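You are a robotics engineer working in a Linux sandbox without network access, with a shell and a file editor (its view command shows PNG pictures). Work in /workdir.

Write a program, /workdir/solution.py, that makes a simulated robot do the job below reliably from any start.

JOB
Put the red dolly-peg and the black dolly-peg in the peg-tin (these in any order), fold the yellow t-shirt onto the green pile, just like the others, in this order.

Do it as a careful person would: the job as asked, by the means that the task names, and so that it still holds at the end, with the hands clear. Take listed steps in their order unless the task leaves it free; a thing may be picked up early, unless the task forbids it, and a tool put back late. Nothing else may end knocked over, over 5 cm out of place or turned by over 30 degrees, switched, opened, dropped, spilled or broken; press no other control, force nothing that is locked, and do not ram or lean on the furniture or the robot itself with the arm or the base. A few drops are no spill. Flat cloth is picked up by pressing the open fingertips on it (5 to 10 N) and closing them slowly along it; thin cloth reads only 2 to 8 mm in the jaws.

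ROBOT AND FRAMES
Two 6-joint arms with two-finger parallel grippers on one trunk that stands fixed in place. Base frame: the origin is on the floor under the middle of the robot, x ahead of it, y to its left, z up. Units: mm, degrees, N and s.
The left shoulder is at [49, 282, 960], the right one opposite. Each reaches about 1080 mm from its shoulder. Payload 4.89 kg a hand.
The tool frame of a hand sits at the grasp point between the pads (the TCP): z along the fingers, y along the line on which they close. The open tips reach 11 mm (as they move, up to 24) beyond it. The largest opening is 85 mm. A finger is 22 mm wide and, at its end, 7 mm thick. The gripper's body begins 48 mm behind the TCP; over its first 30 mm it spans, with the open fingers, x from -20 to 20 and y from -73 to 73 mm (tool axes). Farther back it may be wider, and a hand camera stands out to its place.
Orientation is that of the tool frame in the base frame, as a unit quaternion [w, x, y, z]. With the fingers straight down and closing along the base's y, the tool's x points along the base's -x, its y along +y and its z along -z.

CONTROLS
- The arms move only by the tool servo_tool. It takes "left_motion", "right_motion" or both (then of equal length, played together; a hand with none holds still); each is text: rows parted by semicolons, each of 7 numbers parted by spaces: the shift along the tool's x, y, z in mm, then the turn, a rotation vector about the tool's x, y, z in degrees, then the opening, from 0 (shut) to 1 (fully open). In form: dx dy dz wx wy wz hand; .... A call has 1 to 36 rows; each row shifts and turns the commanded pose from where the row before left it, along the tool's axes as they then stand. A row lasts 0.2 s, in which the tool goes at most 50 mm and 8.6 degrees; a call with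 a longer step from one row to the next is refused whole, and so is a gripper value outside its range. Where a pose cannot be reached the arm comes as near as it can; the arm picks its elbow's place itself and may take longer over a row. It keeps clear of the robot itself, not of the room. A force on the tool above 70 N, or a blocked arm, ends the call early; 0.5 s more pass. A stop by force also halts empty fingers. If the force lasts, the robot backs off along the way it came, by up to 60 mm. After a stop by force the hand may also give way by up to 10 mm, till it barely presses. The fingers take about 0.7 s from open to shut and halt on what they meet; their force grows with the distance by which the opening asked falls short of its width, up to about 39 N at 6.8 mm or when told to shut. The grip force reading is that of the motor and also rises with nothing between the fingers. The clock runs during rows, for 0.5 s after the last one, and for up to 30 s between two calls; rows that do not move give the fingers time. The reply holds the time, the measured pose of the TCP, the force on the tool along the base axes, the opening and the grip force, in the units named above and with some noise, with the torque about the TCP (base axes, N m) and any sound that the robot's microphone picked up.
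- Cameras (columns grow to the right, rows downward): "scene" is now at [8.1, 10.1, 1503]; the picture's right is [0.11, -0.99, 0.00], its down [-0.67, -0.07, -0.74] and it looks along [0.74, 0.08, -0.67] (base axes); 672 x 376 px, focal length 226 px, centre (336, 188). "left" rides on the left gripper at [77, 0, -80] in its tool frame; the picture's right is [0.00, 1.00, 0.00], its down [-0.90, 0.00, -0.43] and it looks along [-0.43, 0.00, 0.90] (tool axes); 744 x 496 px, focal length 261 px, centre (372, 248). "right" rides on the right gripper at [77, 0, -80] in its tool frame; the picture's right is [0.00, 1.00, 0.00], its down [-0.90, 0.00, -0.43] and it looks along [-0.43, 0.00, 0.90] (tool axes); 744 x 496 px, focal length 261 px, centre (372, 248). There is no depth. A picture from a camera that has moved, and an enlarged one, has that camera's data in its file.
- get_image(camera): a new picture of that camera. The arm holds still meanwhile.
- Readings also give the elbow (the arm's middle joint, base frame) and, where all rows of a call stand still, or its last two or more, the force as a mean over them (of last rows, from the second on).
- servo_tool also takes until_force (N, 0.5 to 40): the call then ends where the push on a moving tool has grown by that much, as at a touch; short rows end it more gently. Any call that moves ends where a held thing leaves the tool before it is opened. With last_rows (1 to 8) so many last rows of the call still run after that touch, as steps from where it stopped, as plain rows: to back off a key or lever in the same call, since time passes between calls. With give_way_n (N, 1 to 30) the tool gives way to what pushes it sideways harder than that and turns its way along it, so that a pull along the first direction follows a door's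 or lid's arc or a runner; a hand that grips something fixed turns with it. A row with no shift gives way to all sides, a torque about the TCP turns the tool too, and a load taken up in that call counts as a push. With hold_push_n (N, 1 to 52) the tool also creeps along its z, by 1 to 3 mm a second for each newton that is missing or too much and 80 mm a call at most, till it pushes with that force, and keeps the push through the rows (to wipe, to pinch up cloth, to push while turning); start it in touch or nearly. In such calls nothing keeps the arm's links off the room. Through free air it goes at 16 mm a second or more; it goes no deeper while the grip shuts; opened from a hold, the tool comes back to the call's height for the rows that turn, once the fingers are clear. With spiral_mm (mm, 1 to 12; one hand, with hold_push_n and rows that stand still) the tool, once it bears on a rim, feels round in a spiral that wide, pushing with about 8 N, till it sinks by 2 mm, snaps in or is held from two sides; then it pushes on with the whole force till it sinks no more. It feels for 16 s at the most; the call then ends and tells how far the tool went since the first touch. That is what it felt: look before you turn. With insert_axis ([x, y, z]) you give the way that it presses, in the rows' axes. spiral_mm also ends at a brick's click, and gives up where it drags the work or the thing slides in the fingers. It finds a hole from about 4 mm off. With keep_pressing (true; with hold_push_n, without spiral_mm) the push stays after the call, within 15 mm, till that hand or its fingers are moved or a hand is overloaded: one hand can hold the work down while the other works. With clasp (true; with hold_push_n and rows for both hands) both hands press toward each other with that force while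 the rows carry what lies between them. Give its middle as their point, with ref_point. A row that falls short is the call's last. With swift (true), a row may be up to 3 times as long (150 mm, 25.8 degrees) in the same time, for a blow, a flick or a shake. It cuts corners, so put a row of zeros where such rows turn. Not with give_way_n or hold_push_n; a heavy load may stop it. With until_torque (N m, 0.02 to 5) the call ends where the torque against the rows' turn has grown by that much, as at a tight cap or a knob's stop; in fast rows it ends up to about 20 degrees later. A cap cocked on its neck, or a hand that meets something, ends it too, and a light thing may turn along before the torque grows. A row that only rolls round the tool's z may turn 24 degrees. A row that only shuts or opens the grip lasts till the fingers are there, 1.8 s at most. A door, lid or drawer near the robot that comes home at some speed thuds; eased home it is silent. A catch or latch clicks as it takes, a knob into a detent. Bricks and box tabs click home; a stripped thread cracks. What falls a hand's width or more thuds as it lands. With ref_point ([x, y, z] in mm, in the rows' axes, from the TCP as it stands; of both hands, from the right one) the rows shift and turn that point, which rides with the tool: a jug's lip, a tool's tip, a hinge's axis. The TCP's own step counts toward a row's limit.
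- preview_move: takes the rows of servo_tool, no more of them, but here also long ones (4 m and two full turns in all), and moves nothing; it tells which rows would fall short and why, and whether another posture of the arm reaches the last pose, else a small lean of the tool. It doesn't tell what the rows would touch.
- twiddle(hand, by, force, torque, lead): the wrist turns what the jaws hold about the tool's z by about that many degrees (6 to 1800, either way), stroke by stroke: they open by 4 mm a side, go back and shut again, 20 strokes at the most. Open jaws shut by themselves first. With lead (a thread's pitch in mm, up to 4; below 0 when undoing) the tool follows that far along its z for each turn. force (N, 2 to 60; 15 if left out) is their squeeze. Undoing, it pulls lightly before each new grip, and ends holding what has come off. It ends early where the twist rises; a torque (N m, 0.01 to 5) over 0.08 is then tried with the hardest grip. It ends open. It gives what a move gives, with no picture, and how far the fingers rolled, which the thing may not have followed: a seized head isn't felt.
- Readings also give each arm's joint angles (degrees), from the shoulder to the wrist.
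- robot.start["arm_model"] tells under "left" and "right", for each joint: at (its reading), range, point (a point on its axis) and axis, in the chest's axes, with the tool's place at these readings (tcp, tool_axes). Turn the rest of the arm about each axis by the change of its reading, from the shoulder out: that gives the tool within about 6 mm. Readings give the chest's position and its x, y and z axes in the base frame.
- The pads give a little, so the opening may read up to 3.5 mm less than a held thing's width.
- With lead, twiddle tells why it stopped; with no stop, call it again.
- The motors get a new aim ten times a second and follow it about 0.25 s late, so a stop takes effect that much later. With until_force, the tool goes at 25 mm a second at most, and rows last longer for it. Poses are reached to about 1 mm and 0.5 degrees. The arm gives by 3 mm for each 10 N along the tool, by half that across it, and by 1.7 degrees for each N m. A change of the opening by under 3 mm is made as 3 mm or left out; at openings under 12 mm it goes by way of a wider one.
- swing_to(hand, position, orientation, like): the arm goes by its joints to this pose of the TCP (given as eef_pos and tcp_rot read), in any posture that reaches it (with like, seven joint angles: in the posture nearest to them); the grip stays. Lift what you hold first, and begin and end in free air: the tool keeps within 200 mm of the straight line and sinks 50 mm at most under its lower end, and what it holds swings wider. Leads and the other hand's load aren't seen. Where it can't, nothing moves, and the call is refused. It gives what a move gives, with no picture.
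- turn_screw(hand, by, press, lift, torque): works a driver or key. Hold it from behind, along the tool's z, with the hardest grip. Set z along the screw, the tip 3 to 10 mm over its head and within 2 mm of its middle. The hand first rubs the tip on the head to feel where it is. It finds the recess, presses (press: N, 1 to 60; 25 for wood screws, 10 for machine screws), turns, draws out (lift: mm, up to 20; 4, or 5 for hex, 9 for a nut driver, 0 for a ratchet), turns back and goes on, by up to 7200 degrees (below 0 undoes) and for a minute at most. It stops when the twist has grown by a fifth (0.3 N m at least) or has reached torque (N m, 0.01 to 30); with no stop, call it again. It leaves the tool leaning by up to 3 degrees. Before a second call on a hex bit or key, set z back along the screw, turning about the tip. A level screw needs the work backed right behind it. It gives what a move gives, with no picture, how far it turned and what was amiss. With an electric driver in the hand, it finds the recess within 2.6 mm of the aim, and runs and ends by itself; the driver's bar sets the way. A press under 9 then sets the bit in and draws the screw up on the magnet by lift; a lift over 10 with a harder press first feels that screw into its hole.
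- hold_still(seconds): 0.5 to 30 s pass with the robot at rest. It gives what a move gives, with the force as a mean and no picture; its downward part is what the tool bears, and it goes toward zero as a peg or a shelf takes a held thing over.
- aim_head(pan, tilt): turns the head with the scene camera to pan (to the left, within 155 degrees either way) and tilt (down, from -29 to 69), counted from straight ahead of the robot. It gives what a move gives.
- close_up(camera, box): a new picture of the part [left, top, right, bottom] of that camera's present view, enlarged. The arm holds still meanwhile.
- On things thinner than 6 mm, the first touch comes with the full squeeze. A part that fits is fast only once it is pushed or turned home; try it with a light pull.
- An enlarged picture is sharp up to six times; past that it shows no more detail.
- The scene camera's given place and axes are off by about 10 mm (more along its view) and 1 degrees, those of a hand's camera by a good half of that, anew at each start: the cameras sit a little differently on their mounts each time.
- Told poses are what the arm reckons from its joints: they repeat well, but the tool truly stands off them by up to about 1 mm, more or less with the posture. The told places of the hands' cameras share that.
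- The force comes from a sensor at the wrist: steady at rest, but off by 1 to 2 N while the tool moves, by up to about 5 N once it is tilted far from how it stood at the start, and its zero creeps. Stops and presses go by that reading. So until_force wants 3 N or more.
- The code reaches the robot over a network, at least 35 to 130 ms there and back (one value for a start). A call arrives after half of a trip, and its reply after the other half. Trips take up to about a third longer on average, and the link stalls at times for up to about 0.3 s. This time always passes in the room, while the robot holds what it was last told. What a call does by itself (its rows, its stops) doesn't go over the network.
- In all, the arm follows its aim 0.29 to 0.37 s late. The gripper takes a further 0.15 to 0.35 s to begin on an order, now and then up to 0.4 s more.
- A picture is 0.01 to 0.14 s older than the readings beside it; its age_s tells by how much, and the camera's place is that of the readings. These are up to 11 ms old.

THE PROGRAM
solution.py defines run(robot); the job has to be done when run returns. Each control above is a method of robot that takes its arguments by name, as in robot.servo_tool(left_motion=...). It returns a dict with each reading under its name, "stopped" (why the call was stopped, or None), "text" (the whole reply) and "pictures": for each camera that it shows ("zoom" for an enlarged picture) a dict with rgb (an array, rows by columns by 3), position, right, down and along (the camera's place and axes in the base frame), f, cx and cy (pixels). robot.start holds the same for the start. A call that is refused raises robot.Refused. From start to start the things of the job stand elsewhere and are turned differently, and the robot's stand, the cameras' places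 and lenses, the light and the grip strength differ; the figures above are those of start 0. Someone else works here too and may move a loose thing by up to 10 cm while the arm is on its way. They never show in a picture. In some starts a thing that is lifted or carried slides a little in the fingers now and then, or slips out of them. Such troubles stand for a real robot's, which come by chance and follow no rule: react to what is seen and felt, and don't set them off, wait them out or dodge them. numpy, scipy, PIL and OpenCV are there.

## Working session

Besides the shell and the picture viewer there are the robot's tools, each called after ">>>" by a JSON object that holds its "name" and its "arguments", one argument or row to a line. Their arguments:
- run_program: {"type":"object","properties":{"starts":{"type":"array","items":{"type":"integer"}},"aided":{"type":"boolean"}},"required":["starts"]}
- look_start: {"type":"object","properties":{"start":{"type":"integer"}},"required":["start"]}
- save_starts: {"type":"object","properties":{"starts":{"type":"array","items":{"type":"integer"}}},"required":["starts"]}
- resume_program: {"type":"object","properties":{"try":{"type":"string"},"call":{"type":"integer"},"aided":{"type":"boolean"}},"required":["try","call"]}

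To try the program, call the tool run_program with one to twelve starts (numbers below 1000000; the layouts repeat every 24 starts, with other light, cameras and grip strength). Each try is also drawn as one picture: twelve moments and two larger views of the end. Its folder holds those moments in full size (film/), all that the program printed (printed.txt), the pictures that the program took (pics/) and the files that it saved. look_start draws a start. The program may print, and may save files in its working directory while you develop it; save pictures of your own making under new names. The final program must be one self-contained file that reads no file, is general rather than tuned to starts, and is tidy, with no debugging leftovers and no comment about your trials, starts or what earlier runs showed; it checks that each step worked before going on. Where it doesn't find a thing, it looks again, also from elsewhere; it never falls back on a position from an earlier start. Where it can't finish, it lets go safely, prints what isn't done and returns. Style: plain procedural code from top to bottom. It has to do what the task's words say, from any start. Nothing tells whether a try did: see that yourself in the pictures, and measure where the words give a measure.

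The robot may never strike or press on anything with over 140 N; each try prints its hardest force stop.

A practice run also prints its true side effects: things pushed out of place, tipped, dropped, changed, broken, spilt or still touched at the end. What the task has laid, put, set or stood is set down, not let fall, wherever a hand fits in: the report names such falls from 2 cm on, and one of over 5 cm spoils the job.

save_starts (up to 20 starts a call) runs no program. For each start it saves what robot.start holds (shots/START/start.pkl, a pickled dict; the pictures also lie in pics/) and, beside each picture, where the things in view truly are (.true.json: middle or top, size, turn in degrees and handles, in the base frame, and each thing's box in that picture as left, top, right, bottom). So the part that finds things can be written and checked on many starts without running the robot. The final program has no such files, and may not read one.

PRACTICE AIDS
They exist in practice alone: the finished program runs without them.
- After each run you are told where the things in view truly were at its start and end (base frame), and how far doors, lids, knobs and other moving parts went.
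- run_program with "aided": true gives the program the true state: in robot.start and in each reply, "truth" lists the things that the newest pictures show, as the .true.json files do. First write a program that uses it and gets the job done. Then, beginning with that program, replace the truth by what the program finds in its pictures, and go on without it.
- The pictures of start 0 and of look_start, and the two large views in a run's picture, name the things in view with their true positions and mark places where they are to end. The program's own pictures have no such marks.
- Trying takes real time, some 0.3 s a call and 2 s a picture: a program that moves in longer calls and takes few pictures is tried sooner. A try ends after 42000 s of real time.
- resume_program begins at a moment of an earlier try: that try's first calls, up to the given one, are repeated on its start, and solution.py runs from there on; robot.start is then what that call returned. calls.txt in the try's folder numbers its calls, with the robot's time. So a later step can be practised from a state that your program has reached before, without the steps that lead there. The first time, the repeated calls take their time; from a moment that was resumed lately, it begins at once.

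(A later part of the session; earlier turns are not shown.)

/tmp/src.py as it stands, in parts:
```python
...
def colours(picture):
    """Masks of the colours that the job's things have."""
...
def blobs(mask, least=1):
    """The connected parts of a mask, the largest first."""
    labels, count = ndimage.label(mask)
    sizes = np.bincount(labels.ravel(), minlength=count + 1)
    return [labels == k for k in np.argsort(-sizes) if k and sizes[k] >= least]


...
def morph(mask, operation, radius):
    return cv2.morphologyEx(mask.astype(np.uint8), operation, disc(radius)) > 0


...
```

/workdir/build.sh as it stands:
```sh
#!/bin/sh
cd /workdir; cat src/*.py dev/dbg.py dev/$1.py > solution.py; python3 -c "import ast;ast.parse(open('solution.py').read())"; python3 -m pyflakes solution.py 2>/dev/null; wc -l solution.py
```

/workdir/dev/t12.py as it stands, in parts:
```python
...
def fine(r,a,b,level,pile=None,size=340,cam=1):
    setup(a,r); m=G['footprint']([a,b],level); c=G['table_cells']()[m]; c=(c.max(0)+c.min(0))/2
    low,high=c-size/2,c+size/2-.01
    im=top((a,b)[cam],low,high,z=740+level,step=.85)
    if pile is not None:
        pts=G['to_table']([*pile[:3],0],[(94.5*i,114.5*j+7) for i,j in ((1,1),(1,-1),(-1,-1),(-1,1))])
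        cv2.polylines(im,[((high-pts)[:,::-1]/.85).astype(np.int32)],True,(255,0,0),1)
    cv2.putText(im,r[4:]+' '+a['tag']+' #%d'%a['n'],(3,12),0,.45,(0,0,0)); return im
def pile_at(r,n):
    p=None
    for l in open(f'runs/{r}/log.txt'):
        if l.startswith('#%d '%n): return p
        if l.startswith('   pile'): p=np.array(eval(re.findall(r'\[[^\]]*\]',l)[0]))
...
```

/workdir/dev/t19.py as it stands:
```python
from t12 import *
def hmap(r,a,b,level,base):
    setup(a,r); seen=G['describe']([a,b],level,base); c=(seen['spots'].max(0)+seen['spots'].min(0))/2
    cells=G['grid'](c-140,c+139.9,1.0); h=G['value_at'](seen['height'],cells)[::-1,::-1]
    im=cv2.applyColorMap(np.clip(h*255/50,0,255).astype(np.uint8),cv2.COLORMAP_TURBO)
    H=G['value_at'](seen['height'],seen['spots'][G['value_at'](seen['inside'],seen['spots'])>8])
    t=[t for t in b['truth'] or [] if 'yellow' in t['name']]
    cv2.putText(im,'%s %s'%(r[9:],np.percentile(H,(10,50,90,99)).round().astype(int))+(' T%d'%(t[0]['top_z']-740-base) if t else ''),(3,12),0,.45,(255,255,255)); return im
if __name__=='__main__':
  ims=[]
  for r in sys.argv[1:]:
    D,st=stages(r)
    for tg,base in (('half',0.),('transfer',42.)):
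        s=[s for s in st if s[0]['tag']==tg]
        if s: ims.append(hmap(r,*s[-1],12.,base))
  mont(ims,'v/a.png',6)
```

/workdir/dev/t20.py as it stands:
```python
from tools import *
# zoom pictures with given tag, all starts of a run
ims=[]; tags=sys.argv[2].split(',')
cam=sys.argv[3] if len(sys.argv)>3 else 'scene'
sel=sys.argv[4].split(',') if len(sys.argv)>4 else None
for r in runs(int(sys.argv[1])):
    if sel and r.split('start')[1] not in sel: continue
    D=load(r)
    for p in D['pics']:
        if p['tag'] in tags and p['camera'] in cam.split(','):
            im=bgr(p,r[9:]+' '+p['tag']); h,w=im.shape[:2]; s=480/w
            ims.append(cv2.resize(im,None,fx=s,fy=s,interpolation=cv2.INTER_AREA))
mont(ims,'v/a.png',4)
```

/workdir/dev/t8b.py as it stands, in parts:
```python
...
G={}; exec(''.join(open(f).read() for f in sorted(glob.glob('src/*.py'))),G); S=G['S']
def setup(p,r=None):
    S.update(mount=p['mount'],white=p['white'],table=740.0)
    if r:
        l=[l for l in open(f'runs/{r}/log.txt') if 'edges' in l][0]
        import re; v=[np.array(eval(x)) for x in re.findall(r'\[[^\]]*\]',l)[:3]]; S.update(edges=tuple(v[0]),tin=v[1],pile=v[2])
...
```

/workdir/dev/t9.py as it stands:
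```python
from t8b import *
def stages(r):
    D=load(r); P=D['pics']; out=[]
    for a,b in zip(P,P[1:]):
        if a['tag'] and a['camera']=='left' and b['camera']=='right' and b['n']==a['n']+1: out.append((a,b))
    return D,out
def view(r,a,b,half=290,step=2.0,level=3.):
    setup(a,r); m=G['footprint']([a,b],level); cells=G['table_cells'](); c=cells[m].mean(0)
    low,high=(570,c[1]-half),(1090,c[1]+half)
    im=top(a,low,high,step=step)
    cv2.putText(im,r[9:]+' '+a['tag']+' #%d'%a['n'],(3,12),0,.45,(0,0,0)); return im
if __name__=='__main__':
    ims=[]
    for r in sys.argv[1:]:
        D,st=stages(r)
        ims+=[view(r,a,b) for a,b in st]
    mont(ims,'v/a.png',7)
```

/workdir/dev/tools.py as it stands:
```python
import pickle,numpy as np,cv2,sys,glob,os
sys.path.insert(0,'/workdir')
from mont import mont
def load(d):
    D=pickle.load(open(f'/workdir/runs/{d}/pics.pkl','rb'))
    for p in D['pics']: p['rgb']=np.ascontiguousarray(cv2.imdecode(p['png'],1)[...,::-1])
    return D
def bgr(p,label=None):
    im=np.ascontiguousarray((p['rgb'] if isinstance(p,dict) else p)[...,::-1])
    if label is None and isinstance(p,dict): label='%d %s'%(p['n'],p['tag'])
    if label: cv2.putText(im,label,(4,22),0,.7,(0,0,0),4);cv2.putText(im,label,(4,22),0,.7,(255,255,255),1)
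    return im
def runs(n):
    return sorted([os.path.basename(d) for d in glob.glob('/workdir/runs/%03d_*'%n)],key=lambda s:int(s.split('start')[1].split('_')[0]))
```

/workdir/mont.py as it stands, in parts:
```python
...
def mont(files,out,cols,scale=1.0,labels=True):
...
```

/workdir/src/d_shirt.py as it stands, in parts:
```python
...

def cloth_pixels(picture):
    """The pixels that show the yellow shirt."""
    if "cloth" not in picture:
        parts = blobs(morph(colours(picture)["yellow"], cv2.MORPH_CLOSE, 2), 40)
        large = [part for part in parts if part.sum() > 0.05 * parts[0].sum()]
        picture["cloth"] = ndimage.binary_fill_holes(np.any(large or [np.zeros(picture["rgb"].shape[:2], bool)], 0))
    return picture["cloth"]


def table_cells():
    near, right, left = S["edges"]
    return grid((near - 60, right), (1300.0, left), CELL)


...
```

View /workdir/v/b.png

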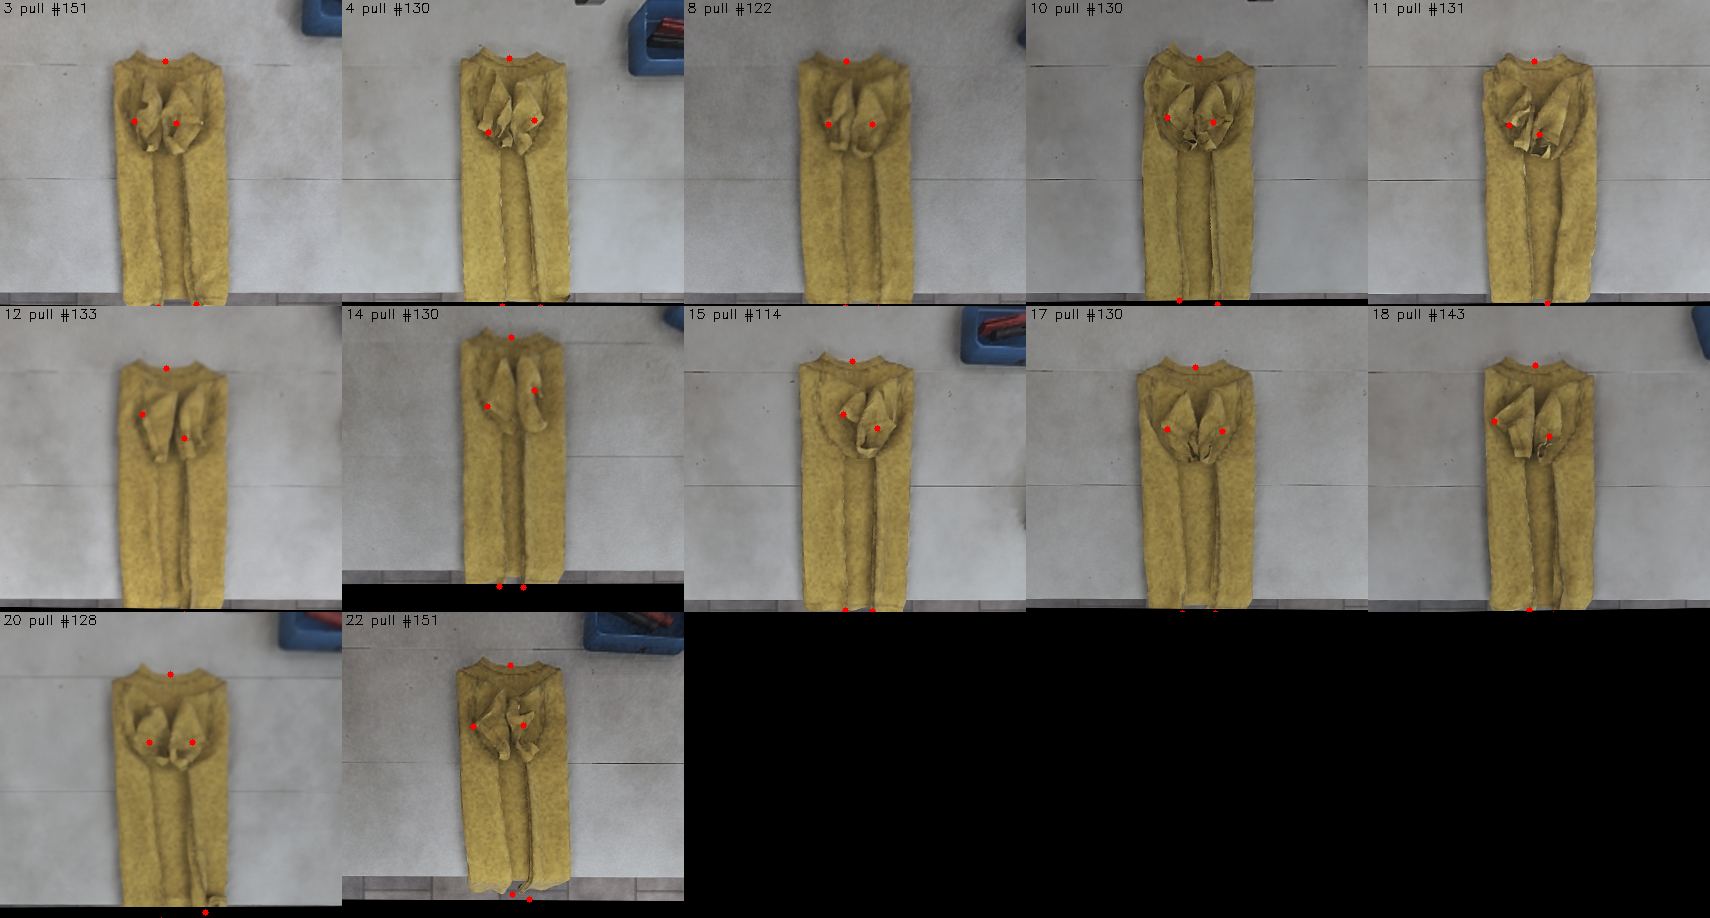

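View /workdir/v/a.png

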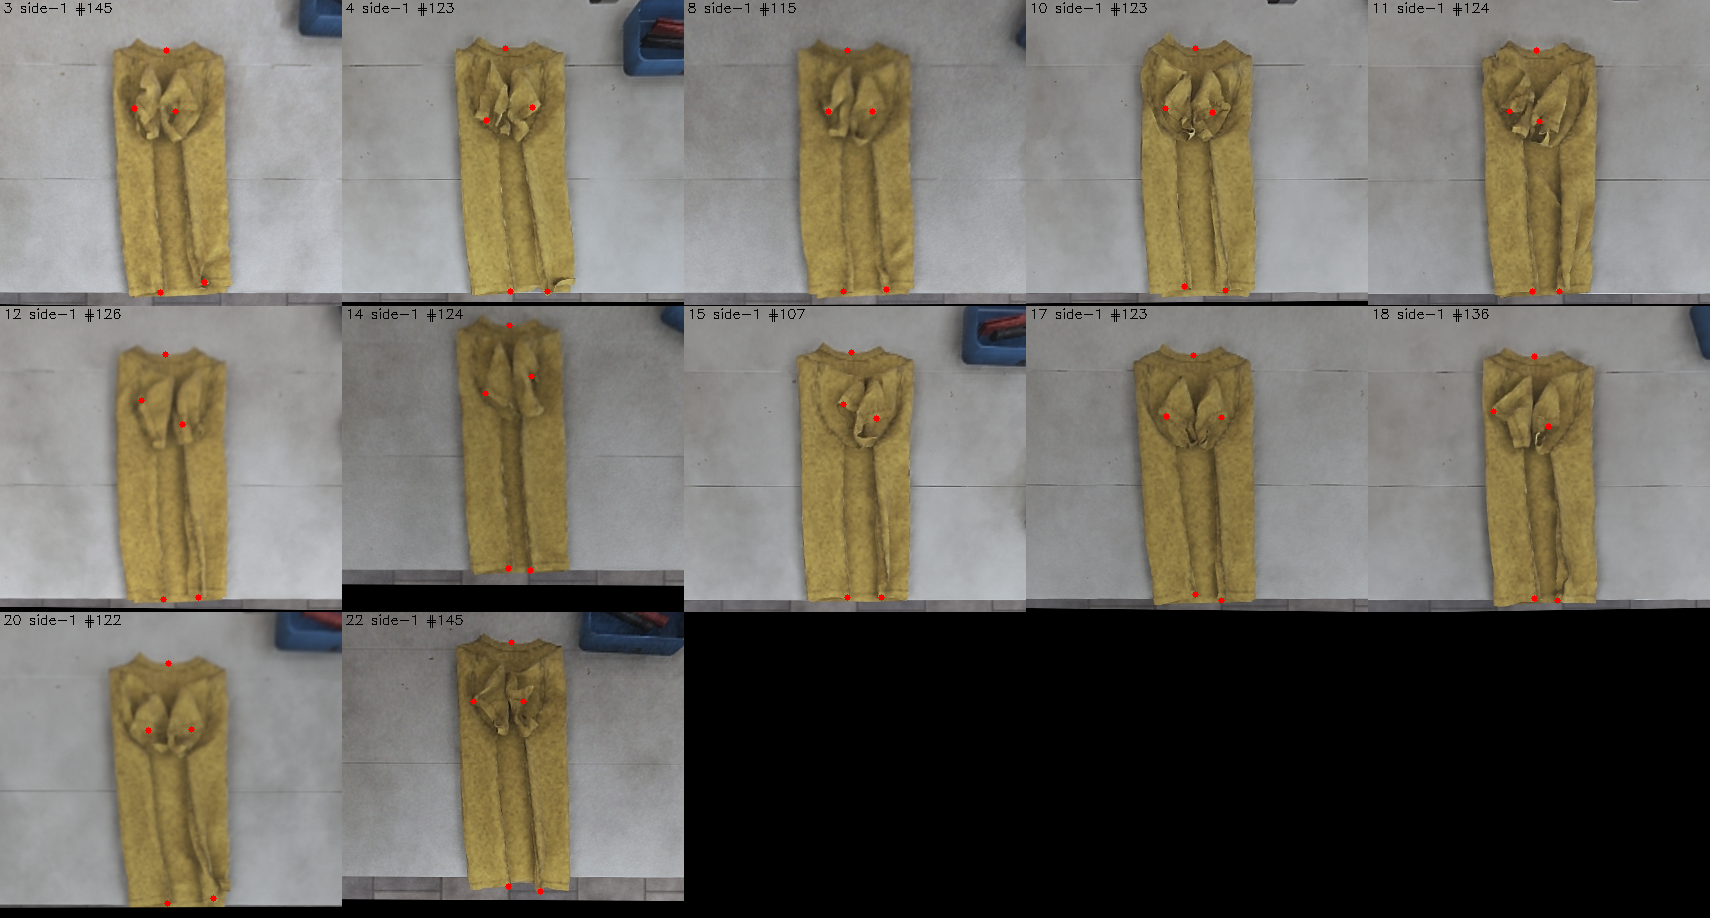

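```bash
cd /workdir && python3 - <<'E'
s=open('src/d_shirt.py').read()
old=s[s.index('def cloth_pixels'):s.index('def table_cells')]
new='''def cloth_pixels(picture):
    """The pixels that show the yellow shirt, with its print."""
    if "cloth" not in picture:
        masks = colours(picture)
        parts = blobs(morph(masks["yellow"], cv2.MORPH_CLOSE, 2), 40)
        cloth = np.any([part for part in parts if part.sum() > 0.05 * parts[0].sum()] or [masks["yellow"] & False], 0)
        bridged = morph(cloth | masks["purple"], cv2.MORPH_CLOSE, 5) & morph(masks["purple"], cv2.MORPH_DILATE, 6)
        picture["cloth"] = ndimage.binary_fill_holes(ndimage.binary_propagation(cloth, mask=cloth | bridged))
    return picture["cloth"]


'''
open('src/d_shirt.py','w').write(s.replace(old,new))
E
./build.sh e12; cat dev/t8b.py | head -30
cat > dev/t21.py <<'E'
from t19 import *
ims=[]
for r in runs(int(sys.argv[1])):
    D,st=stages(r)
    for tg,base in (('top',0.),('transfer',42.)):
        s=[s for s in st if s[0]['tag']==tg]
        if not s: continue
        a,b=s[-1]; setup(a,r)
        seen=G['describe']([a,b],14.,base); pk=G['measure_folded'](seen,180.,50.)
        t=[t for t in b['truth'] or [] if 'yellow' in t['name']]
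        if base:
            pile=pile_at(r,a['n']); loc=G['to_shirt']([*pile[:3],0.],seen['outline'])
            print('      on pile',loc.min(0).round(),loc.max(0).round(),'size',pk[4:].round(),'turn',round(G['wrap'](pk[2]-pile[2])),len(seen['print']),t and t[0]['top_z']-782)
        else: print(r,'fold',round(pk[0]-G['S']['edges'][0]),'width',pk[5].round(),'turn',round(G['wrap'](pk[2]-180)),len(seen['print']),t and t[0]['top_z']-740, t and np.array(t[0]['own_corners'])[:2,[0,2]].round().tolist())
        ims.append(hmap(r,a,b,14.,base))
mont(ims,'v/a.png',6)
E
python3 dev/t21.py 16
```

```text
1788 solution.py
import sys; sys.path.insert(0,'dev')
from tools import *
G={}; exec(''.join(open(f).read() for f in sorted(glob.glob('src/*.py'))),G); S=G['S']
def setup(p,r=None):
    S.update(mount=p['mount'],white=p['white'],table=740.0)
    if r:
        l=[l for l in open(f'runs/{r}/log.txt') if 'edges' in l][0]
        import re; v=[np.array(eval(x)) for x in re.findall(r'\[[^\]]*\]',l)[:3]]; S.update(edges=tuple(v[0]),tin=v[1],pile=v[2])
def top(p,low,high,z=743.,step=1.0,truth=True):
    cells=G['grid'](low,high,step); im=np.clip(G['from_above'](p,p['rgb'],cells,z)*150/S['white'].get(p['camera'],np.array([165,155,140.])),0,255).astype(np.uint8)[::-1,::-1,::-1].copy()
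    t=[t for t in p['truth'] or [] if 'yellow' in t['name']]
    if t and truth:
        for c in t[0]['own_corners']+[t[0]['neck']]: cv2.circle(im,(int((high[1]-c[1])/step),int((high[0]-c[0])/step)),3,(0,0,255),-1)
    return im
if __name__=='__main__':
    ims=[]
    for r in ('008_start3','008_start5','008_start13'):
        D=load(r); ps=[p for p in D['pics'] if p['camera']!='scene'][-2:]
        for p in ps: setup(p); ims.append(top(p,(580,-270),(1100,290)))
        p=[p for p in D['pics'] if p['tag'].startswith('hold') and p['camera']=='left'][-1]; ims.append(bgr(p)[:,92:652])
    mont(ims,'v/a.png',3)
016_start3 fold 173 width 186.0 turn 5 507 40.0 [[573.0, 749.0], [572.0, 741.0]]
      on pile [-106. -131.] [93. 84.] size [204. 192.] turn 5 340 31.0
016_start4 fold 172 width 182.0 turn 0 604 34.0 [[574.0, 747.0], [575.0, 751.0]]
      on pile [ -97. -110.] [ 96. 119.] size [224. 187.] turn -3 569 32.0
016_start8 fold 173 width 187.0 turn 0 614 34.0 [[571.0, 738.0], [574.0, 742.0]]
      on pile [ -98. -129.] [96. 88.] size [213. 192.] turn 1 556 32.0
016_start10 fold 178 width 188.0 turn 3 537 47.0 [[572.0, 751.0], [581.0, 752.0]]
      on pile [-103. -133.] [94. 75.] size [205. 195.] turn 1 443 40.0
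016_start11 fold 168 width 192.0 turn 2 632 40.0 [[579.0, 749.0], [572.0, 742.0]]
      on pile [-105. -124.] [101.  90.] size [209. 197.] turn 0 403 34.0
016_start12 fold 170 width 181.0 turn 2 555 37.0 [[566.0, 753.0], [564.0, 735.0]]
      on pile [ -96. -126.] [95. 86.] size [207. 188.] turn 1 490 35.0
016_start14 fold 164 width 182.0 turn 1 624 37.0 [[619.0, 743.0], [623.0, 738.0]]
      on pile [ -98. -104.] [ 98. 120.] size [222. 188.] turn -3 557 36.0
016_start15 fold 176 width 185.0 turn -2 638 36.0 [[585.0, 754.0], [587.0, 757.0]]
      on pile [ -98. -108.] [102. 122.] size [223. 193.] turn -2 576 35.0
016_start17 fold 169 width 189.0 turn 5 324 44.0 [[568.0, 725.0], [562.0, 737.0]]
      on pile [-109. -137.] [91. 87.] size [207. 194.] turn 2 238 38.0
016_start18 fold 166 width 183.0 turn 6 669 34.0 [[575.0, 748.0], [575.0, 740.0]]
016_start20 fold 170 width 196.0 turn 1 553 39.0 [[578.0, 744.0], [570.0, 741.0]]
      on pile [-106. -127.] [103.  86.] size [212. 204.] turn 0 493 35.0
016_start22 fold 156 width 178.0 turn 6 593 40.0 [[608.0, 719.0], [611.0, 731.0]]
      on pile [-112. -122.] [93. 99.] size [205. 184.] turn 9 481 38.0
```

View /workdir/v/a.png

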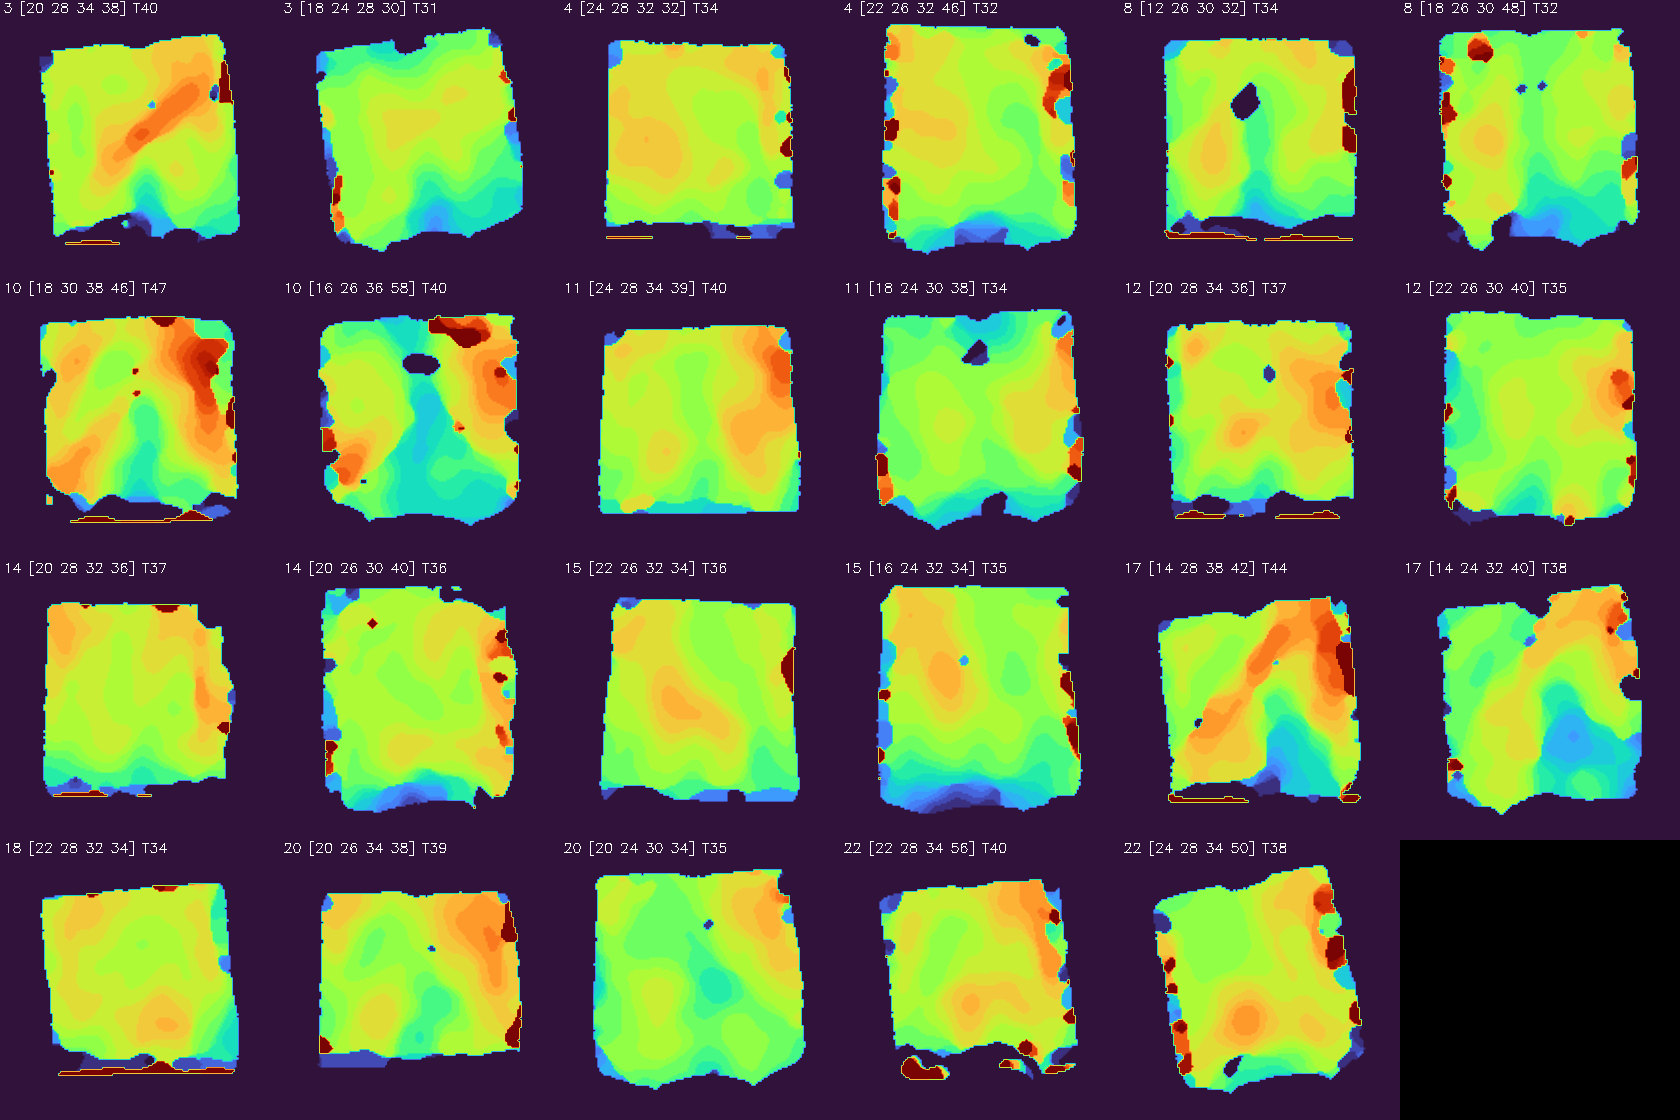

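```bash
cd /workdir && python3 dev/t20.py 16 end; cp v/a.png v/b.png; cat > dev/t22.py <<'E'
from t12 import *
ims=[]
for r in runs(int(sys.argv[1])):
    D,st=stages(r); a,b=st[-1]
    ims.append(fine(r,a,b,52.,None,cam=1)); 
mont(ims,'v/a.png',4)
E
python3 dev/t22.py 16; sed -n '1,/edges/p' runs/016_start12/log.txt | cut -c1-200 | grep -v "swift\|get_image"; cat src/c_pegs.py
```

```text
#4 close_up scene {'centre': [869, 300, 766], 'top_z': 813, 'own_corners': [[886, 292, 741], [857, 352, 741], [838, 390, 745], [929, 222, 741]], 'lies_open': 0.24, 'neck': [878, 415, 741]}
#6 t=6.5 real 3 rows 0 {'seconds': 0.5} l [680.2, 214.5, 1080.1] F[-0.3, 0.3, -0.1] w85.1 g0 r [679.7, -225.3, 1080.0] F[0.2, 0.5, -0.4] w85.1 g0 
#10 t=9.2 real 3 rows 0 {'seconds': 0.5} l [660.1, 194.0, 1000.0] F[-0.3, 0.0, 0.3] w85.1 g0 r [659.6, -205.8, 1000.3] F[1.0, -0.1, -0.4] w85.1 g0 
#14 t=12.6 real 3 rows 0 {'seconds': 0.5} l [720.2, 194.8, 1000.5] F[-0.5, 0.4, -0.4] w85.1 g0 r [719.8, -205.8, 1000.3] F[-0.8, 0.1, -0.6] w85.1 g0 
#18 t=15.3 real 4 rows 0 {'seconds': 0.5} l [659.9, 164.2, 910.3] F[0.6, -0.1, 0.2] w85.1 g0 r [659.9, -176.1, 910.2] F[0.8, -0.4, 0.4] w85.1 g0 
#22 close_up scene {'centre': [869, 300, 766], 'top_z': 813, 'own_corners': [[886, 292, 741], [857, 352, 741], [838, 390, 745], [929, 222, 741]], 'lies_open': 0.24, 'neck': [878, 415, 741]}
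#23 close_up scene {'centre': [869, 300, 766], 'top_z': 813, 'own_corners': [[886, 292, 741], [857, 352, 741], [838, 390, 745], [929, 222, 741]], 'lies_open': 0.24, 'neck': [878, 415, 741]}
#24 close_up scene {'centre': [869, 300, 766], 'top_z': 813, 'own_corners': [[886, 292, 741], [857, 352, 741], [838, 390, 745], [929, 222, 741]], 'lies_open': 0.24, 'neck': [878, 415, 741]}
#25 close_up scene {'centre': [869, 300, 766], 'top_z': 813, 'own_corners': [[886, 292, 741], [857, 352, 741], [838, 390, 745], [929, 222, 741]], 'lies_open': 0.24, 'neck': [878, 415, 741]}
#28 t=29.9 real 4 rows 5  l [891.8, 73.9, 780.4] F[-0.6, 0.0, 0.1] w31.1 g0 
#29 t=31.4 real 4 rows 4 {'until_force': 6.0} l [892.1, 73.9, 766.5] F[-0.3, 0.2, 0.2] w31.1 g0 
#30 t=32.8 real 5 rows 1  l [892.0, 73.9, 766.5] F[-0.1, 0.1, -0.2] w16.0 g34 
#31 t=34.3 real 6 rows 4  l [892.2, 73.9, 835.6] F[0.0, -0.2, -0.7] w16.0 g34 
#32 t=37.3 real 13 rows 12  l [670.4, -59.9, 779.4] F[-0.1, 0.0, 0.1] w16.0 g34 
#33 t=38.8 real 6 rows 4 {'until_force': 4.0} l [670.3, -59.7, 766.3] F[-0.2, 0.3, 0.0] w16.0 g34 
#34 t=40.0 real 4 rows 1  l [670.2, -59.7, 766.3] F[-0.2, 0.3, 0.2] w33.7 g0 
#36 close_up scene {'centre': [869, 300, 766], 'top_z': 813, 'own_corners': [[886, 292, 741], [857, 352, 741], [838, 390, 745], [929, 222, 741]], 'lies_open': 0.24, 'neck': [878, 415, 741]}
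#37 close_up scene {'centre': [869, 300, 766], 'top_z': 813, 'own_corners': [[886, 292, 741], [857, 352, 741], [838, 390, 745], [929, 222, 741]], 'lies_open': 0.24, 'neck': [878, 415, 741]}
#40 t=48.9 real 4 rows 5  r [653.6, -52.7, 782.4] F[1.5, 0.0, 1.4] w30.8 g0 
#41 t=50.3 real 3 rows 4 {'until_force': 6.0} r [653.7, -52.9, 768.0] F[2.0, -0.2, 1.3] w30.8 g0 
#42 t=51.8 real 3 rows 1  r [653.7, -52.9, 768.0] F[2.0, -0.1, 1.0] w16.0 g33 
#43 t=53.2 real 4 rows 4  r [653.6, -53.0, 837.2] F[1.5, -0.1, 0.5] w16.0 g34 
#44 t=56.3 real 11 rows 11  r [867.9, -350.6, 870.6] F[1.2, 0.8, 0.7] w16.0 g34 
#46 t=59.1 real 11 rows 9  r [1097.4, -331.6, 833.6] F[1.1, 0.5, 1.2] w16.0 g34 
#47 t=61.8 real 9 rows 10 {'until_force': 4.0} r [1097.1, -331.0, 787.8] F[1.2, 0.6, 0.4] w16.0 g34 
#48 t=63.2 real 3 rows 1  r [1097.1, -330.9, 787.9] F[1.4, 0.7, 0.6] w28.1 g0 
#49 t=65.5 real 6 rows 8  r [1037.5, -336.2, 898.9] F[1.9, 0.0, 0.5] w28.1 g0 
#52 close_up right {'centre': [869, 300, 766], 'top_z': 813, 'own_corners': [[886, 292, 741], [857, 352, 741], [838, 390, 745], [929, 222, 741]], 'lies_open': 0.24, 'neck': [878, 415, 741]}
#54 close_up scene {'centre': [869, 300, 766], 'top_z': 813, 'own_corners': [[886, 292, 741], [857, 352, 741], [838, 390, 745], [929, 222, 741]], 'lies_open': 0.24, 'neck': [878, 415, 741]}
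#55 close_up scene {'centre': [869, 300, 766], 'top_z': 813, 'own_corners': [[886, 292, 741], [857, 352, 741], [838, 390, 745], [929, 222, 741]], 'lies_open': 0.24, 'neck': [878, 415, 741]}
#58 t=76.2 real 4 rows 5  r [778.6, 10.7, 780.4] F[0.5, -0.6, 0.6] w31.1 g0 
#59 t=77.6 real 3 rows 4 {'until_force': 6.0} r [778.8, 10.6, 765.8] F[0.7, -0.6, 0.1] w31.1 g0 
#60 t=78.9 real 4 rows 1  r [778.8, 10.6, 765.9] F[0.7, -0.7, 0.0] w16.0 g34 
#61 t=80.3 real 5 rows 4  r [778.6, 10.8, 834.8] F[0.6, -0.8, -0.2] w16.0 g34 
#62 t=84.3 real 14 rows 15  r [844.7, -377.5, 870.5] F[0.4, 2.3, -0.8] w16.0 g34 
#64 t=86.9 real 11 rows 9  r [1073.8, -364.6, 822.3] F[0.4, 2.3, 0.1] w16.0 g34 
#65 t=89.2 real 9 rows 10 {'until_force': 4.0} r [1074.8, -365.2, 796.0] F[0.5, 1.6, -0.3] w16.0 g34 stopped in row 8 (right hand): the force on the tool changed by as much as was asked; the 
#66 t=90.4 real 5 rows 1  r [1075.1, -365.0, 800.3] F[2.4, 2.2, 6.2] w26.8 g0 
#67 t=92.7 real 7 rows 8  r [1013.8, -368.8, 886.1] F[1.0, 2.0, -0.7] w27.5 g0 
#70 close_up right {'centre': [869, 300, 766], 'top_z': 813, 'own_corners': [[886, 292, 741], [857, 352, 741], [838, 390, 745], [929, 222, 741]], 'lies_open': 0.24, 'neck': [878, 415, 741]}
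   edges [590.0, -705.0, 700.0] tin [1112.1, -354.8, -68.3, 163.5, 95.5, 34.9] pile [815.2, -400.1, 16.5, 201.6, 168.1, 39.2] left over [] {'opening': 30.0, 'hem_open': 33.0, 'hem_inset': 26.0, 'relax

# ---------------------------------------------------------------- the room

PEG_LENGTH, PEG_WIDTH = 100.0, 16.0
BOX_SIZES = {"blue": (165.0, 96.0, 40.0), "green": (202.0, 170.0, 40.0)}


def table_view():
    """An enlarged scene picture of the table."""
    near, right, left = S.get("edges", (560.0, -800.0, 800.0))
    return take("scene", [above((x, y), 0.0) for x in (near - 20, 1250.0) for y in (right + 100, left)])


def table_ends(picture):
    """The table's right and left ends."""
    cells = grid((640, -1300), (1150, 1300), 5.0)
    top = np.any([colours(picture)[colour] for colour in ("bare", "green", "yellow")], 0)
    ys = cells[0, :, 1][blobs(from_above(picture, top, cells, S["table"]).mean(0) > 0.3)[0]]
    return ys[0], ys[-1]


def table_front(pictures, middle):
    """The table's near edge, where pictures from above turn from floor to table."""
    cells = grid((450, middle - 300), (720, middle + 300), 2.0)
    light = np.median(np.hstack([from_above(p, colours(p)["light"], cells, S["table"]) for p in pictures]), axis=1)
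    return cells[np.argmax(light[4:] - light[:-4]) + 2, 0, 0]


def on_table(picture):
    """The pixels that show the table or what stands on it."""
    near, right, left = S["edges"]
    pixels = np.stack(np.meshgrid(*map(np.arange, picture["rgb"].shape[1::-1])), -1)
    spots = on_level(picture, pixels, S["table"])
    return ((spots > (near - 5, right)) & (spots < (1350.0, left))).all(-1) & (rays(picture, pixels)[1][..., 2] < -0.2)


def box_outline(box, level):
    """Points round a box (x, y, heading, length, width, height) with rounded corners, at a height over the table."""
    ahead = direction(box[2])
    arc = np.stack([direction(a) for a in np.arange(7.5, 360, 15)])
    local = np.sign(arc) * (np.array(box[3:5]) / 2 - 12.0) + 12.0 * arc
    return np.c_[box[:2] + local @ np.stack([ahead, leftward(ahead)]), np.full(len(arc), S["table"] + level)]


def find_box(picture, colour):
    """The tin (blue) or the pile (green) as (x, y, heading, length, width, height), or None."""
    masks = colours(picture)
    parts = blobs(morph(masks[colour] & on_table(picture), cv2.MORPH_CLOSE, 2), 60)
    if not parts:
        return None
    pixels = np.argwhere(parts[0])[:, ::-1]
    sizes = np.array(BOX_SIZES[colour])
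    middle, _, _, angle = rectangle(on_level(picture, pixels, S["table"] + sizes[2] / 2))
    probes = np.stack([direction(a) for a in np.arange(0, 360, 7.5)], 1)
    extent = (pixels @ probes).max(0) + 0.5
    pixel_size = np.linalg.norm(above(middle, 0.0) - picture["position"]) / picture["f"]

    def misfit(box):
        outline = project(picture, np.concatenate([box_outline(box, 0.0), box_outline(box, box[5])]))
        return np.concatenate([((outline @ probes).max(0) - extent) * pixel_size, (box[3:] - sizes) * (3, 3, 5)])

    fits = [least_squares(misfit, [*middle, angle + turn, *sizes], loss="soft_l1", f_scale=2.0) for turn in (0, 45, 90)]
    best = min(fits, key=lambda fit: fit.cost)
    return best.x if np.abs(best.fun).mean() < 4.0 else None


def find_pile(picture):
    """The pile as a box whose heading points to the collars."""
    box = find_box(picture, "green")
    if box is None:
        return None
    cells = grid(box[:2] - 110, box[:2] + 110, 2.0)
    printed = from_above(picture, colours(picture)["purple"], cells, S["table"] + box[5]) > 0.5
    to_collar = box[:2] - cells[printed].mean(0) if printed.sum() > 30 else np.array([1.0, 0.0])
    box[2] = wrap(box[2] + (0 if direction(box[2]) @ to_collar > 0 else 180))
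    return box


def in_box(box, points, margin=0.0):
    ahead = direction(box[2])
    local = (np.asarray(points)[..., :2] - box[:2]) @ np.stack([ahead, leftward(ahead)], 1)
    return (np.abs(local) < box[3:5] / 2 + margin).all(-1)


def bar_scores(image, step, angle):
    """How much more of an image's value lies on a peg-sized bar than round it, for every place of the bar."""
    offsets = grid((-66, -66), (66 + step, 66 + step), step)
    along, across = np.abs(offsets @ direction(angle)), np.abs(offsets @ leftward(direction(angle)))
    bar = np.clip(PEG_LENGTH / 2 + 1 - along, 0, 2) * np.clip(PEG_WIDTH / 2 + 1 - across, 0, 2)
    border = ((along < 45) & (across > 13) & (across < 20)) | ((along > 55) & (along < 63) & (across < 8))
    return cv2.filter2D(image, -1, (bar / bar.sum() - border / border.sum()).astype(np.float32))


def best_bar(picture, image, low, high, z, allowed):
    """The score, the middle and the heading of the likeliest peg at a level, among the allowed places."""
    angles = np.arange(0.0, 180.0, 7.5)
    for step in (2.0, 1.0):
        cells = grid(low, high, step)
        seen = from_above(picture, image, cells, z)
        scores = np.stack([bar_scores(seen, step, angle) for angle in angles]) * allowed(cells)
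        k, i, j = np.unravel_index(scores.argmax(), scores.shape)
        low, high, angle = cells[i, j] - 75, cells[i, j] + 75, angles[k]
        angles = angle + np.arange(-6.0, 6.1, 1.5)
    return scores[k, i, j], np.array([*cells[i, j], z]), angle


def peg_likeness(picture, colour):
    masks = colours(picture)
    if colour == "red":
        return masks["red"].astype(np.float32)
    return np.clip((0.55 - masks["light"]) / 0.25, 0, 1) * masks["black"]


def find_peg(picture, colour, near=None):
    """A peg on the table or on the pile as (middle, heading), or None."""
    front, right, left = S["edges"]
    pile, z = S["pile"], S["table"] + PEG_WIDTH / 2
    low, high = np.array([front - 60, right]), np.array([1300.0, left])
    if near is not None:
        low, high = np.maximum(low, near[:2] - 190), np.minimum(high, near[:2] + 190)
    likeness = peg_likeness(picture, colour)

    def free(cells):
        return ((cells[..., 0] > front + 8) & (cells[..., 1] > right + 20) & (cells[..., 1] < left - 20)
                & ~in_box(S["tin"], cells, 15.0) & ~in_box(pile, cells, 8.0))

    score, middle, angle = max(
        best_bar(picture, likeness, low, high, z, free),
        best_bar(picture, likeness, pile[:2] - 190, pile[:2] + 190, z + pile[5], lambda cells: in_box(pile, cells, -5.0)),
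        key=lambda bar: bar[0])
    return (middle, angle) if score > 0.38 else None


def survey():
    """Calibrate the cameras, and find the table, the pile and the tin."""
    robot = S["robot"]
    note(robot.aim_head(pan=4.0, tilt=37.0))
    move({hand: parked(hand) for hand in HANDS}, speed=450.0)
    whole = take("scene")
    pictures = [table_view()]
    S["white"]["scene"] = table_colour(pictures[0])
    middle = 0.5 * np.mean(table_ends(whole))
    for x, apart, height, yaw, pitch in ((680, 220, 340, 0, -8), (660, 200, 260, 45, 0), (720, 200, 260, -45, -5),
                                         (660, 170, 170, 0, 10)):
        move({hand: (above((x, middle + apart * SIDE[hand]), height), tool(-SIDE[hand] * yaw, pitch), FULL_OPENING)
              for hand in HANDS}, speed=400.0)
        note(robot.hold_still(seconds=0.5))
        pictures += [take(hand) for hand in HANDS]
    if calibrate(pictures) < 0.5:
        print("The cameras' calibration is poor.")
    S["edges"] = (table_front(pictures[1:3], middle), *table_ends(whole))
    withdraw(HANDS)
    for attempt in range(3):
        picture = table_view() if attempt == 0 else hand_view("right", (700.0 + 120 * attempt, S["edges"][1] + 330), 380.0)
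        for name, box in (("pile", find_pile(picture)), ("tin", find_box(picture, "blue"))):
            if box is not None and name not in S:
                S[name] = box
        if "pile" in S and "tin" in S:
            return
    raise GiveUp("the pile or the tin was not found")


def hand_view(hand, spot, height, yaw=0.0):
    """A hand camera's picture of a spot on the table, from about that height."""
    position = above(spot, height)
    for _ in range(40):
        rotation = leant_tool(hand, position, yaw)
        if np.degrees(np.arccos(-rotation[2, 2])) < 16 and reach_left(hand, position, rotation) > 0:
            break
        position[:2] -= 15.0 * direction(outward(hand, position))
    move({hand: (position, rotation, FULL_OPENING)}, speed=400.0)
    return take(hand)


# ---------------------------------------------------------------- pegs

def hand_shape(opening):
    """Points on the outside of a gripper, in its tool frame."""
    half = opening / 2
    sections = np.array([(tip_reach(opening), 11, half + 7), (-12, 11, half + 14), (-27, 14, half + 32), (-48, 20, 58),
                         (-66, 20, 69), (-90, 38, 69)])
    levels = np.arange(sections[0, 0], -91, -9.0)
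    thick, wide = (np.interp(-levels, -sections[:, 0], sections[:, k]) for k in (1, 2))
    points = [(a * min(t, 20 if abs(b) == 1 else 40), b * w, z) for z, t, w in zip(levels, thick, wide)
              for a in (-1, 1) for b in (-1, -0.5, 0.5, 1)]
    points += [(x, y, z) for x in (62, 95) for y in (-16, 16) for z in (-68, -110)]
    points += [(-68, y, z) for y in (-22, 22) for z in (-92, -135)]
    return np.array(points, float)


def box_distance(box, points):
    """How far points lie outside a box's outline; below zero inside it."""
    ahead = direction(box[2])
    local = np.abs((points[..., :2] - box[:2]) @ np.stack([ahead, leftward(ahead)], 1)) - (box[3:5] / 2 - 12.0)
    return np.linalg.norm(np.maximum(local, 0), axis=-1) + np.minimum(local.max(-1), 0) - 12.0


def tin_clearance(points):
    """The least gap that each set of points keeps to the tin's floor and wall and to the pile."""
    tin, pile = S["tin"], S["pile"]
    height = points[..., 2] - S["table"]
    wall = np.hypot(np.maximum(np.abs(box_distance(tin, points) + 1.5) - 1.5, 0), np.maximum(height - tin[5], 0))
    inside = box_distance(tin, points) < 0
    shirts = np.hypot(np.maximum(box_distance(pile, points), 0), np.maximum(height - pile[5], 0))
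    return np.minimum(np.minimum(wall, shirts), np.where(inside, 3 * (height - 4.0), height)).min(-1)


def peg_grip(middle, yaw, pitch, offset):
    """The tool pose that holds a lying peg at an offset along it, with the tips just clear of what it lies on."""
    rotation = spin(UP, yaw) @ spin([0, 1, 0], -pitch) @ tool(0.0)
    angle = np.radians(np.abs(pitch))
    depth = tip_reach(PEG_WIDTH) - (6.5 - 11.0 * np.sin(angle)) / np.cos(angle)
    along = spin(UP, yaw)[..., 0] * np.asarray(offset)[..., None]
    return middle + along - rotation[..., 2] * np.asarray(depth)[..., None], rotation


def plan_placing(lying, peg=None, grip=None):
    """The grip (pitch, offset) and the tool pose that lay a peg low and clear in the tin, beside one lying there."""
    tin = S["tin"]
    random = np.random.default_rng(0)
    across = leftward(direction(tin[2]))
    across *= np.sign(across @ direction(outward("right", tin)))
    low = np.array([-25.0, -25.0, -35.0, -50.0, 1.0, -25.0, -22.0])
    high = np.array([25.0, 25.0, 35.0, 50.0, 18.0, 25.0, 22.0])
    if grip is not None:
        low[5:] = high[5:] = grip
    shape = hand_shape(PEG_WIDTH + 12)
    best = None
    for flip in (0.0, 180.0):
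        samples = random.uniform(low, high, (2500, 7))
        for spread in (0.12, 0.05, 0.0):
            lengthwise, sideways, turn, roll, gap, pitch, offset = samples.T
            yaw = tin[2] + flip + turn
            axis = spin(UP, yaw)[..., 0]
            middle = np.c_[tin[:2] + np.outer(lengthwise, direction(tin[2])) + np.outer(sideways, across),
                           S["table"] + 4.0 + PEG_WIDTH / 2 + gap]
            position, rotation = peg_grip(middle, yaw, pitch, offset)
            rolled = Rotation.from_rotvec(axis * roll[:, None], degrees=True).as_matrix()
            position, rotation = middle + (rolled @ (position - middle)[..., None])[..., 0], rolled @ rotation
            stretch = np.minimum(reach_left("right", position, rotation), reach_left("right", position + 45 * UP, rotation))
            if peg is not None:
                picks = [reach_left("right", *peg_grip(peg[0], peg[1] + turned + 0 * yaw, pitch, offset)) for turned in (0, 180)]
                stretch = np.minimum(stretch, np.maximum(*picks) - 12.0)
            ends = middle[:, None] + axis[:, None] * np.array([-1.0, 1.0])[:, None] * (PEG_LENGTH / 2 - 4)
            room = np.minimum(-box_distance(tin, ends).max(-1) - 13.0,
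                              tin_clearance(position[:, None] + shape @ rotation.transpose(0, 2, 1)))
            if lying is None:
                crowding = 0.1 * np.abs(sideways - 20.0)
            else:
                off_line = (ends[..., :2] - lying[0][:2]) @ leftward(direction(lying[1]))
                crowding = 0.2 * np.clip(22.0 - (off_line * np.sign(off_line.sum(-1))[:, None]).min(-1), 0, 25)
            merit = (np.minimum(room, 9.0) - 0.25 * gap - crowding - 0.05 * np.abs(pitch)
                     - 0.05 * np.abs(offset) - 0.03 * np.abs(roll) + 2.0 * np.minimum(stretch - 5.0, 0))
            order = np.argsort(-merit)[:25]
            k = order[0]
            if stretch[k] > 2 and room[k] > 2 and (best is None or merit[k] > best[0]):
                best = merit[k], (pitch[k], offset[k]), position[k], rotation[k]
            samples = np.clip(np.repeat(samples[order], 40, 0) + random.normal(size=(1000, 7)) * spread * (high - low), low, high)
    return best and best[1:]


def look_for_peg(colour):
    """Find a peg with the scene camera, else with the hands' cameras."""
    peg = find_peg(table_view(), colour)
    for hand in HANDS:
        if peg is None:
            peg = find_peg(hand_view(hand, (760.0, np.mean(S["edges"][1:]) + 220 * SIDE[hand]), 330.0), colour)
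            withdraw([hand])
    return peg


def pick_peg(hand, colour, peg, grip):
    """Take a peg up from where a close look shows it; tell whether it is held."""
    for looks in range(4):
        poses = [peg_grip(peg[0], peg[1] + turned, *grip) for turned in (0.0, 180.0)]
        position, rotation = max(poses, key=lambda pose: min(reach_left(hand, *pose), 15) - 0.01 * abs(posture(hand, *pose)[1])
                                 - 5 * looks * np.abs(pose[1] - S["aim"][hand][1]).sum())
        if reach_left(hand, position, rotation) < 3:
            return False
        hover = position + 75.0 * UP
        if looks and np.linalg.norm(hover - place(hand)) < 14.0:
            break
        move({hand: [(hover + 50 * UP * (place(hand)[2] > hover[2] + 60), rotation, 60.0), (hover, None, None)]}, speed=350.0)
        peg = find_peg(take(hand), colour, peg[0])
        if peg is None:
            return False
    else:
        return False
    move({hand: [(position + 45 * UP, rotation, 31.0), (position + 14 * UP, None, None)]}, speed=100.0)
    move({hand: (position, None, None)}, speed=25.0, until_force=6.0)
    set_opening({hand: 0.0})
    move({hand: (above(position, 95.0 + position[2] - S["table"] - 26), None, None)}, speed=120.0)
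    return holds_peg(hand)


def holds_peg(hand):
    return 8.0 < grip_width(hand) < 22.0


def relay_peg(hand, colour, peg):
    """Bring a peg to where the right hand can take it in any grip."""
    other = find_peg(table_view(), "black" if colour == "red" else "red")
    spots = [np.array([x, S["pile"][1] + y]) for y in (270.0, 340.0) for x in (720.0, 790.0, 670.0)]
    spots = [spot for spot in spots if other is None or np.linalg.norm(spot - other[0][:2]) > 110] or spots
    spot = min(spots, key=lambda spot: abs(spot[1]))
    spot = above((spot[0], max(spot[1], -120.0) if hand == "left" else spot[1]), PEG_WIDTH / 2)
    for pitch in (0.0, 15.0, 30.0):
        if max(reach_left(hand, *peg_grip(peg[0], peg[1] + turned, pitch, 0.0)) for turned in (0, 180)) > 15:
            break
    if pick_peg(hand, colour, peg, (pitch, 0.0)):
        position, rotation = peg_grip(spot, outward(hand, spot) / 2, pitch, 0.0)
        move({hand: [(position + 85 * UP, rotation, None), (position + 12 * UP, None, None)]}, speed=160.0)
        move({hand: (position, None, None)}, speed=25.0, until_force=4.0)
    set_opening({hand: 34.0})
    withdraw([hand])


def lay_peg_in_tin(lying, grip):
    """Carry the held peg to the tin, as it now stands, and let go of it on the tin's floor; tell whether that was done."""
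    for attempt in range(3):
        plan = plan_placing(lying, grip=grip)
        if plan is None:
            raise GiveUp("the tin is out of reach")
        position, rotation = plan[1:]
        back = np.array([*direction(outward("right", position)), 0.0])
        if attempt == 0:
            move({"right": (np.array([*(position - 230 * back)[:2], S["table"] + 130]), rotation, None)}, speed=200.0)
        if not holds_peg("right"):
            return False
        seen = find_box(take("right"), "blue")
        if seen is None or np.linalg.norm(seen[:2] - S["tin"][:2]) < 12:
            break
        S["tin"] = seen
    move({"right": [(position + 80 * UP - 25 * back, rotation, None), (position + 45 * UP, None, None)]}, speed=160.0)
    if not holds_peg("right"):
        return False
    move({"right": (position, None, None)}, speed=25.0, until_force=4.0)
    set_opening({"right": PEG_WIDTH + 12})
    move({"right": [(place("right") + 45 * UP, None, None), (position + 110 * UP - 60 * back, None, None)]}, speed=100.0)
    return True


def peg_in_tin(colour):
    """Look into the tin from close by; return the peg as (middle, heading) if it lies there."""
    tin = S["tin"]
    spot = above(tin[:2] - 150 * direction(outward("right", tin)), 230.0)
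    move({"right": (spot, leant_tool("right", spot, outward("right", spot)), FULL_OPENING)}, speed=350.0)
    picture = take("right", np.concatenate([box_outline(tin, -20.0), box_outline(tin, 70.0)]))
    likeness = colours(picture)["red" if colour == "red" else "soot"]
    score, middle, angle = best_bar(picture, likeness, tin[:2] - 150, tin[:2] + 150, S["table"] + 14.0,
                                    lambda cells: in_box(tin, cells))
    return (middle, angle) if score > 0.5 else None


def put_pegs_in_tin():
    """Put both pegs in the tin; return the colours of those that are not there."""
    waiting, lying = ["red", "black"], None
    for _ in range(10):
        if not waiting:
            break
        colour = waiting[0]
        seen = find_box(table_view(), "blue")
        S["tin"] = S["tin"] if seen is None else seen
        peg = look_for_peg(colour)
        released = False
        if peg is not None:
            plan = plan_placing(lying, peg=peg)
            if plan is None:
                relay_peg("left" if peg[0][1] > 0 else "right", colour, peg)
                continue
            released = pick_peg("right", colour, peg, plan[0]) and lay_peg_in_tin(lying, plan[0])
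        seen = peg_in_tin(colour) if released or peg is None else None
        withdraw(["right"])
        if seen is not None or (released and find_peg(table_view(), colour) is None):
            waiting.remove(colour)
            lying = seen
        else:
            waiting.reverse()
    return waiting
```

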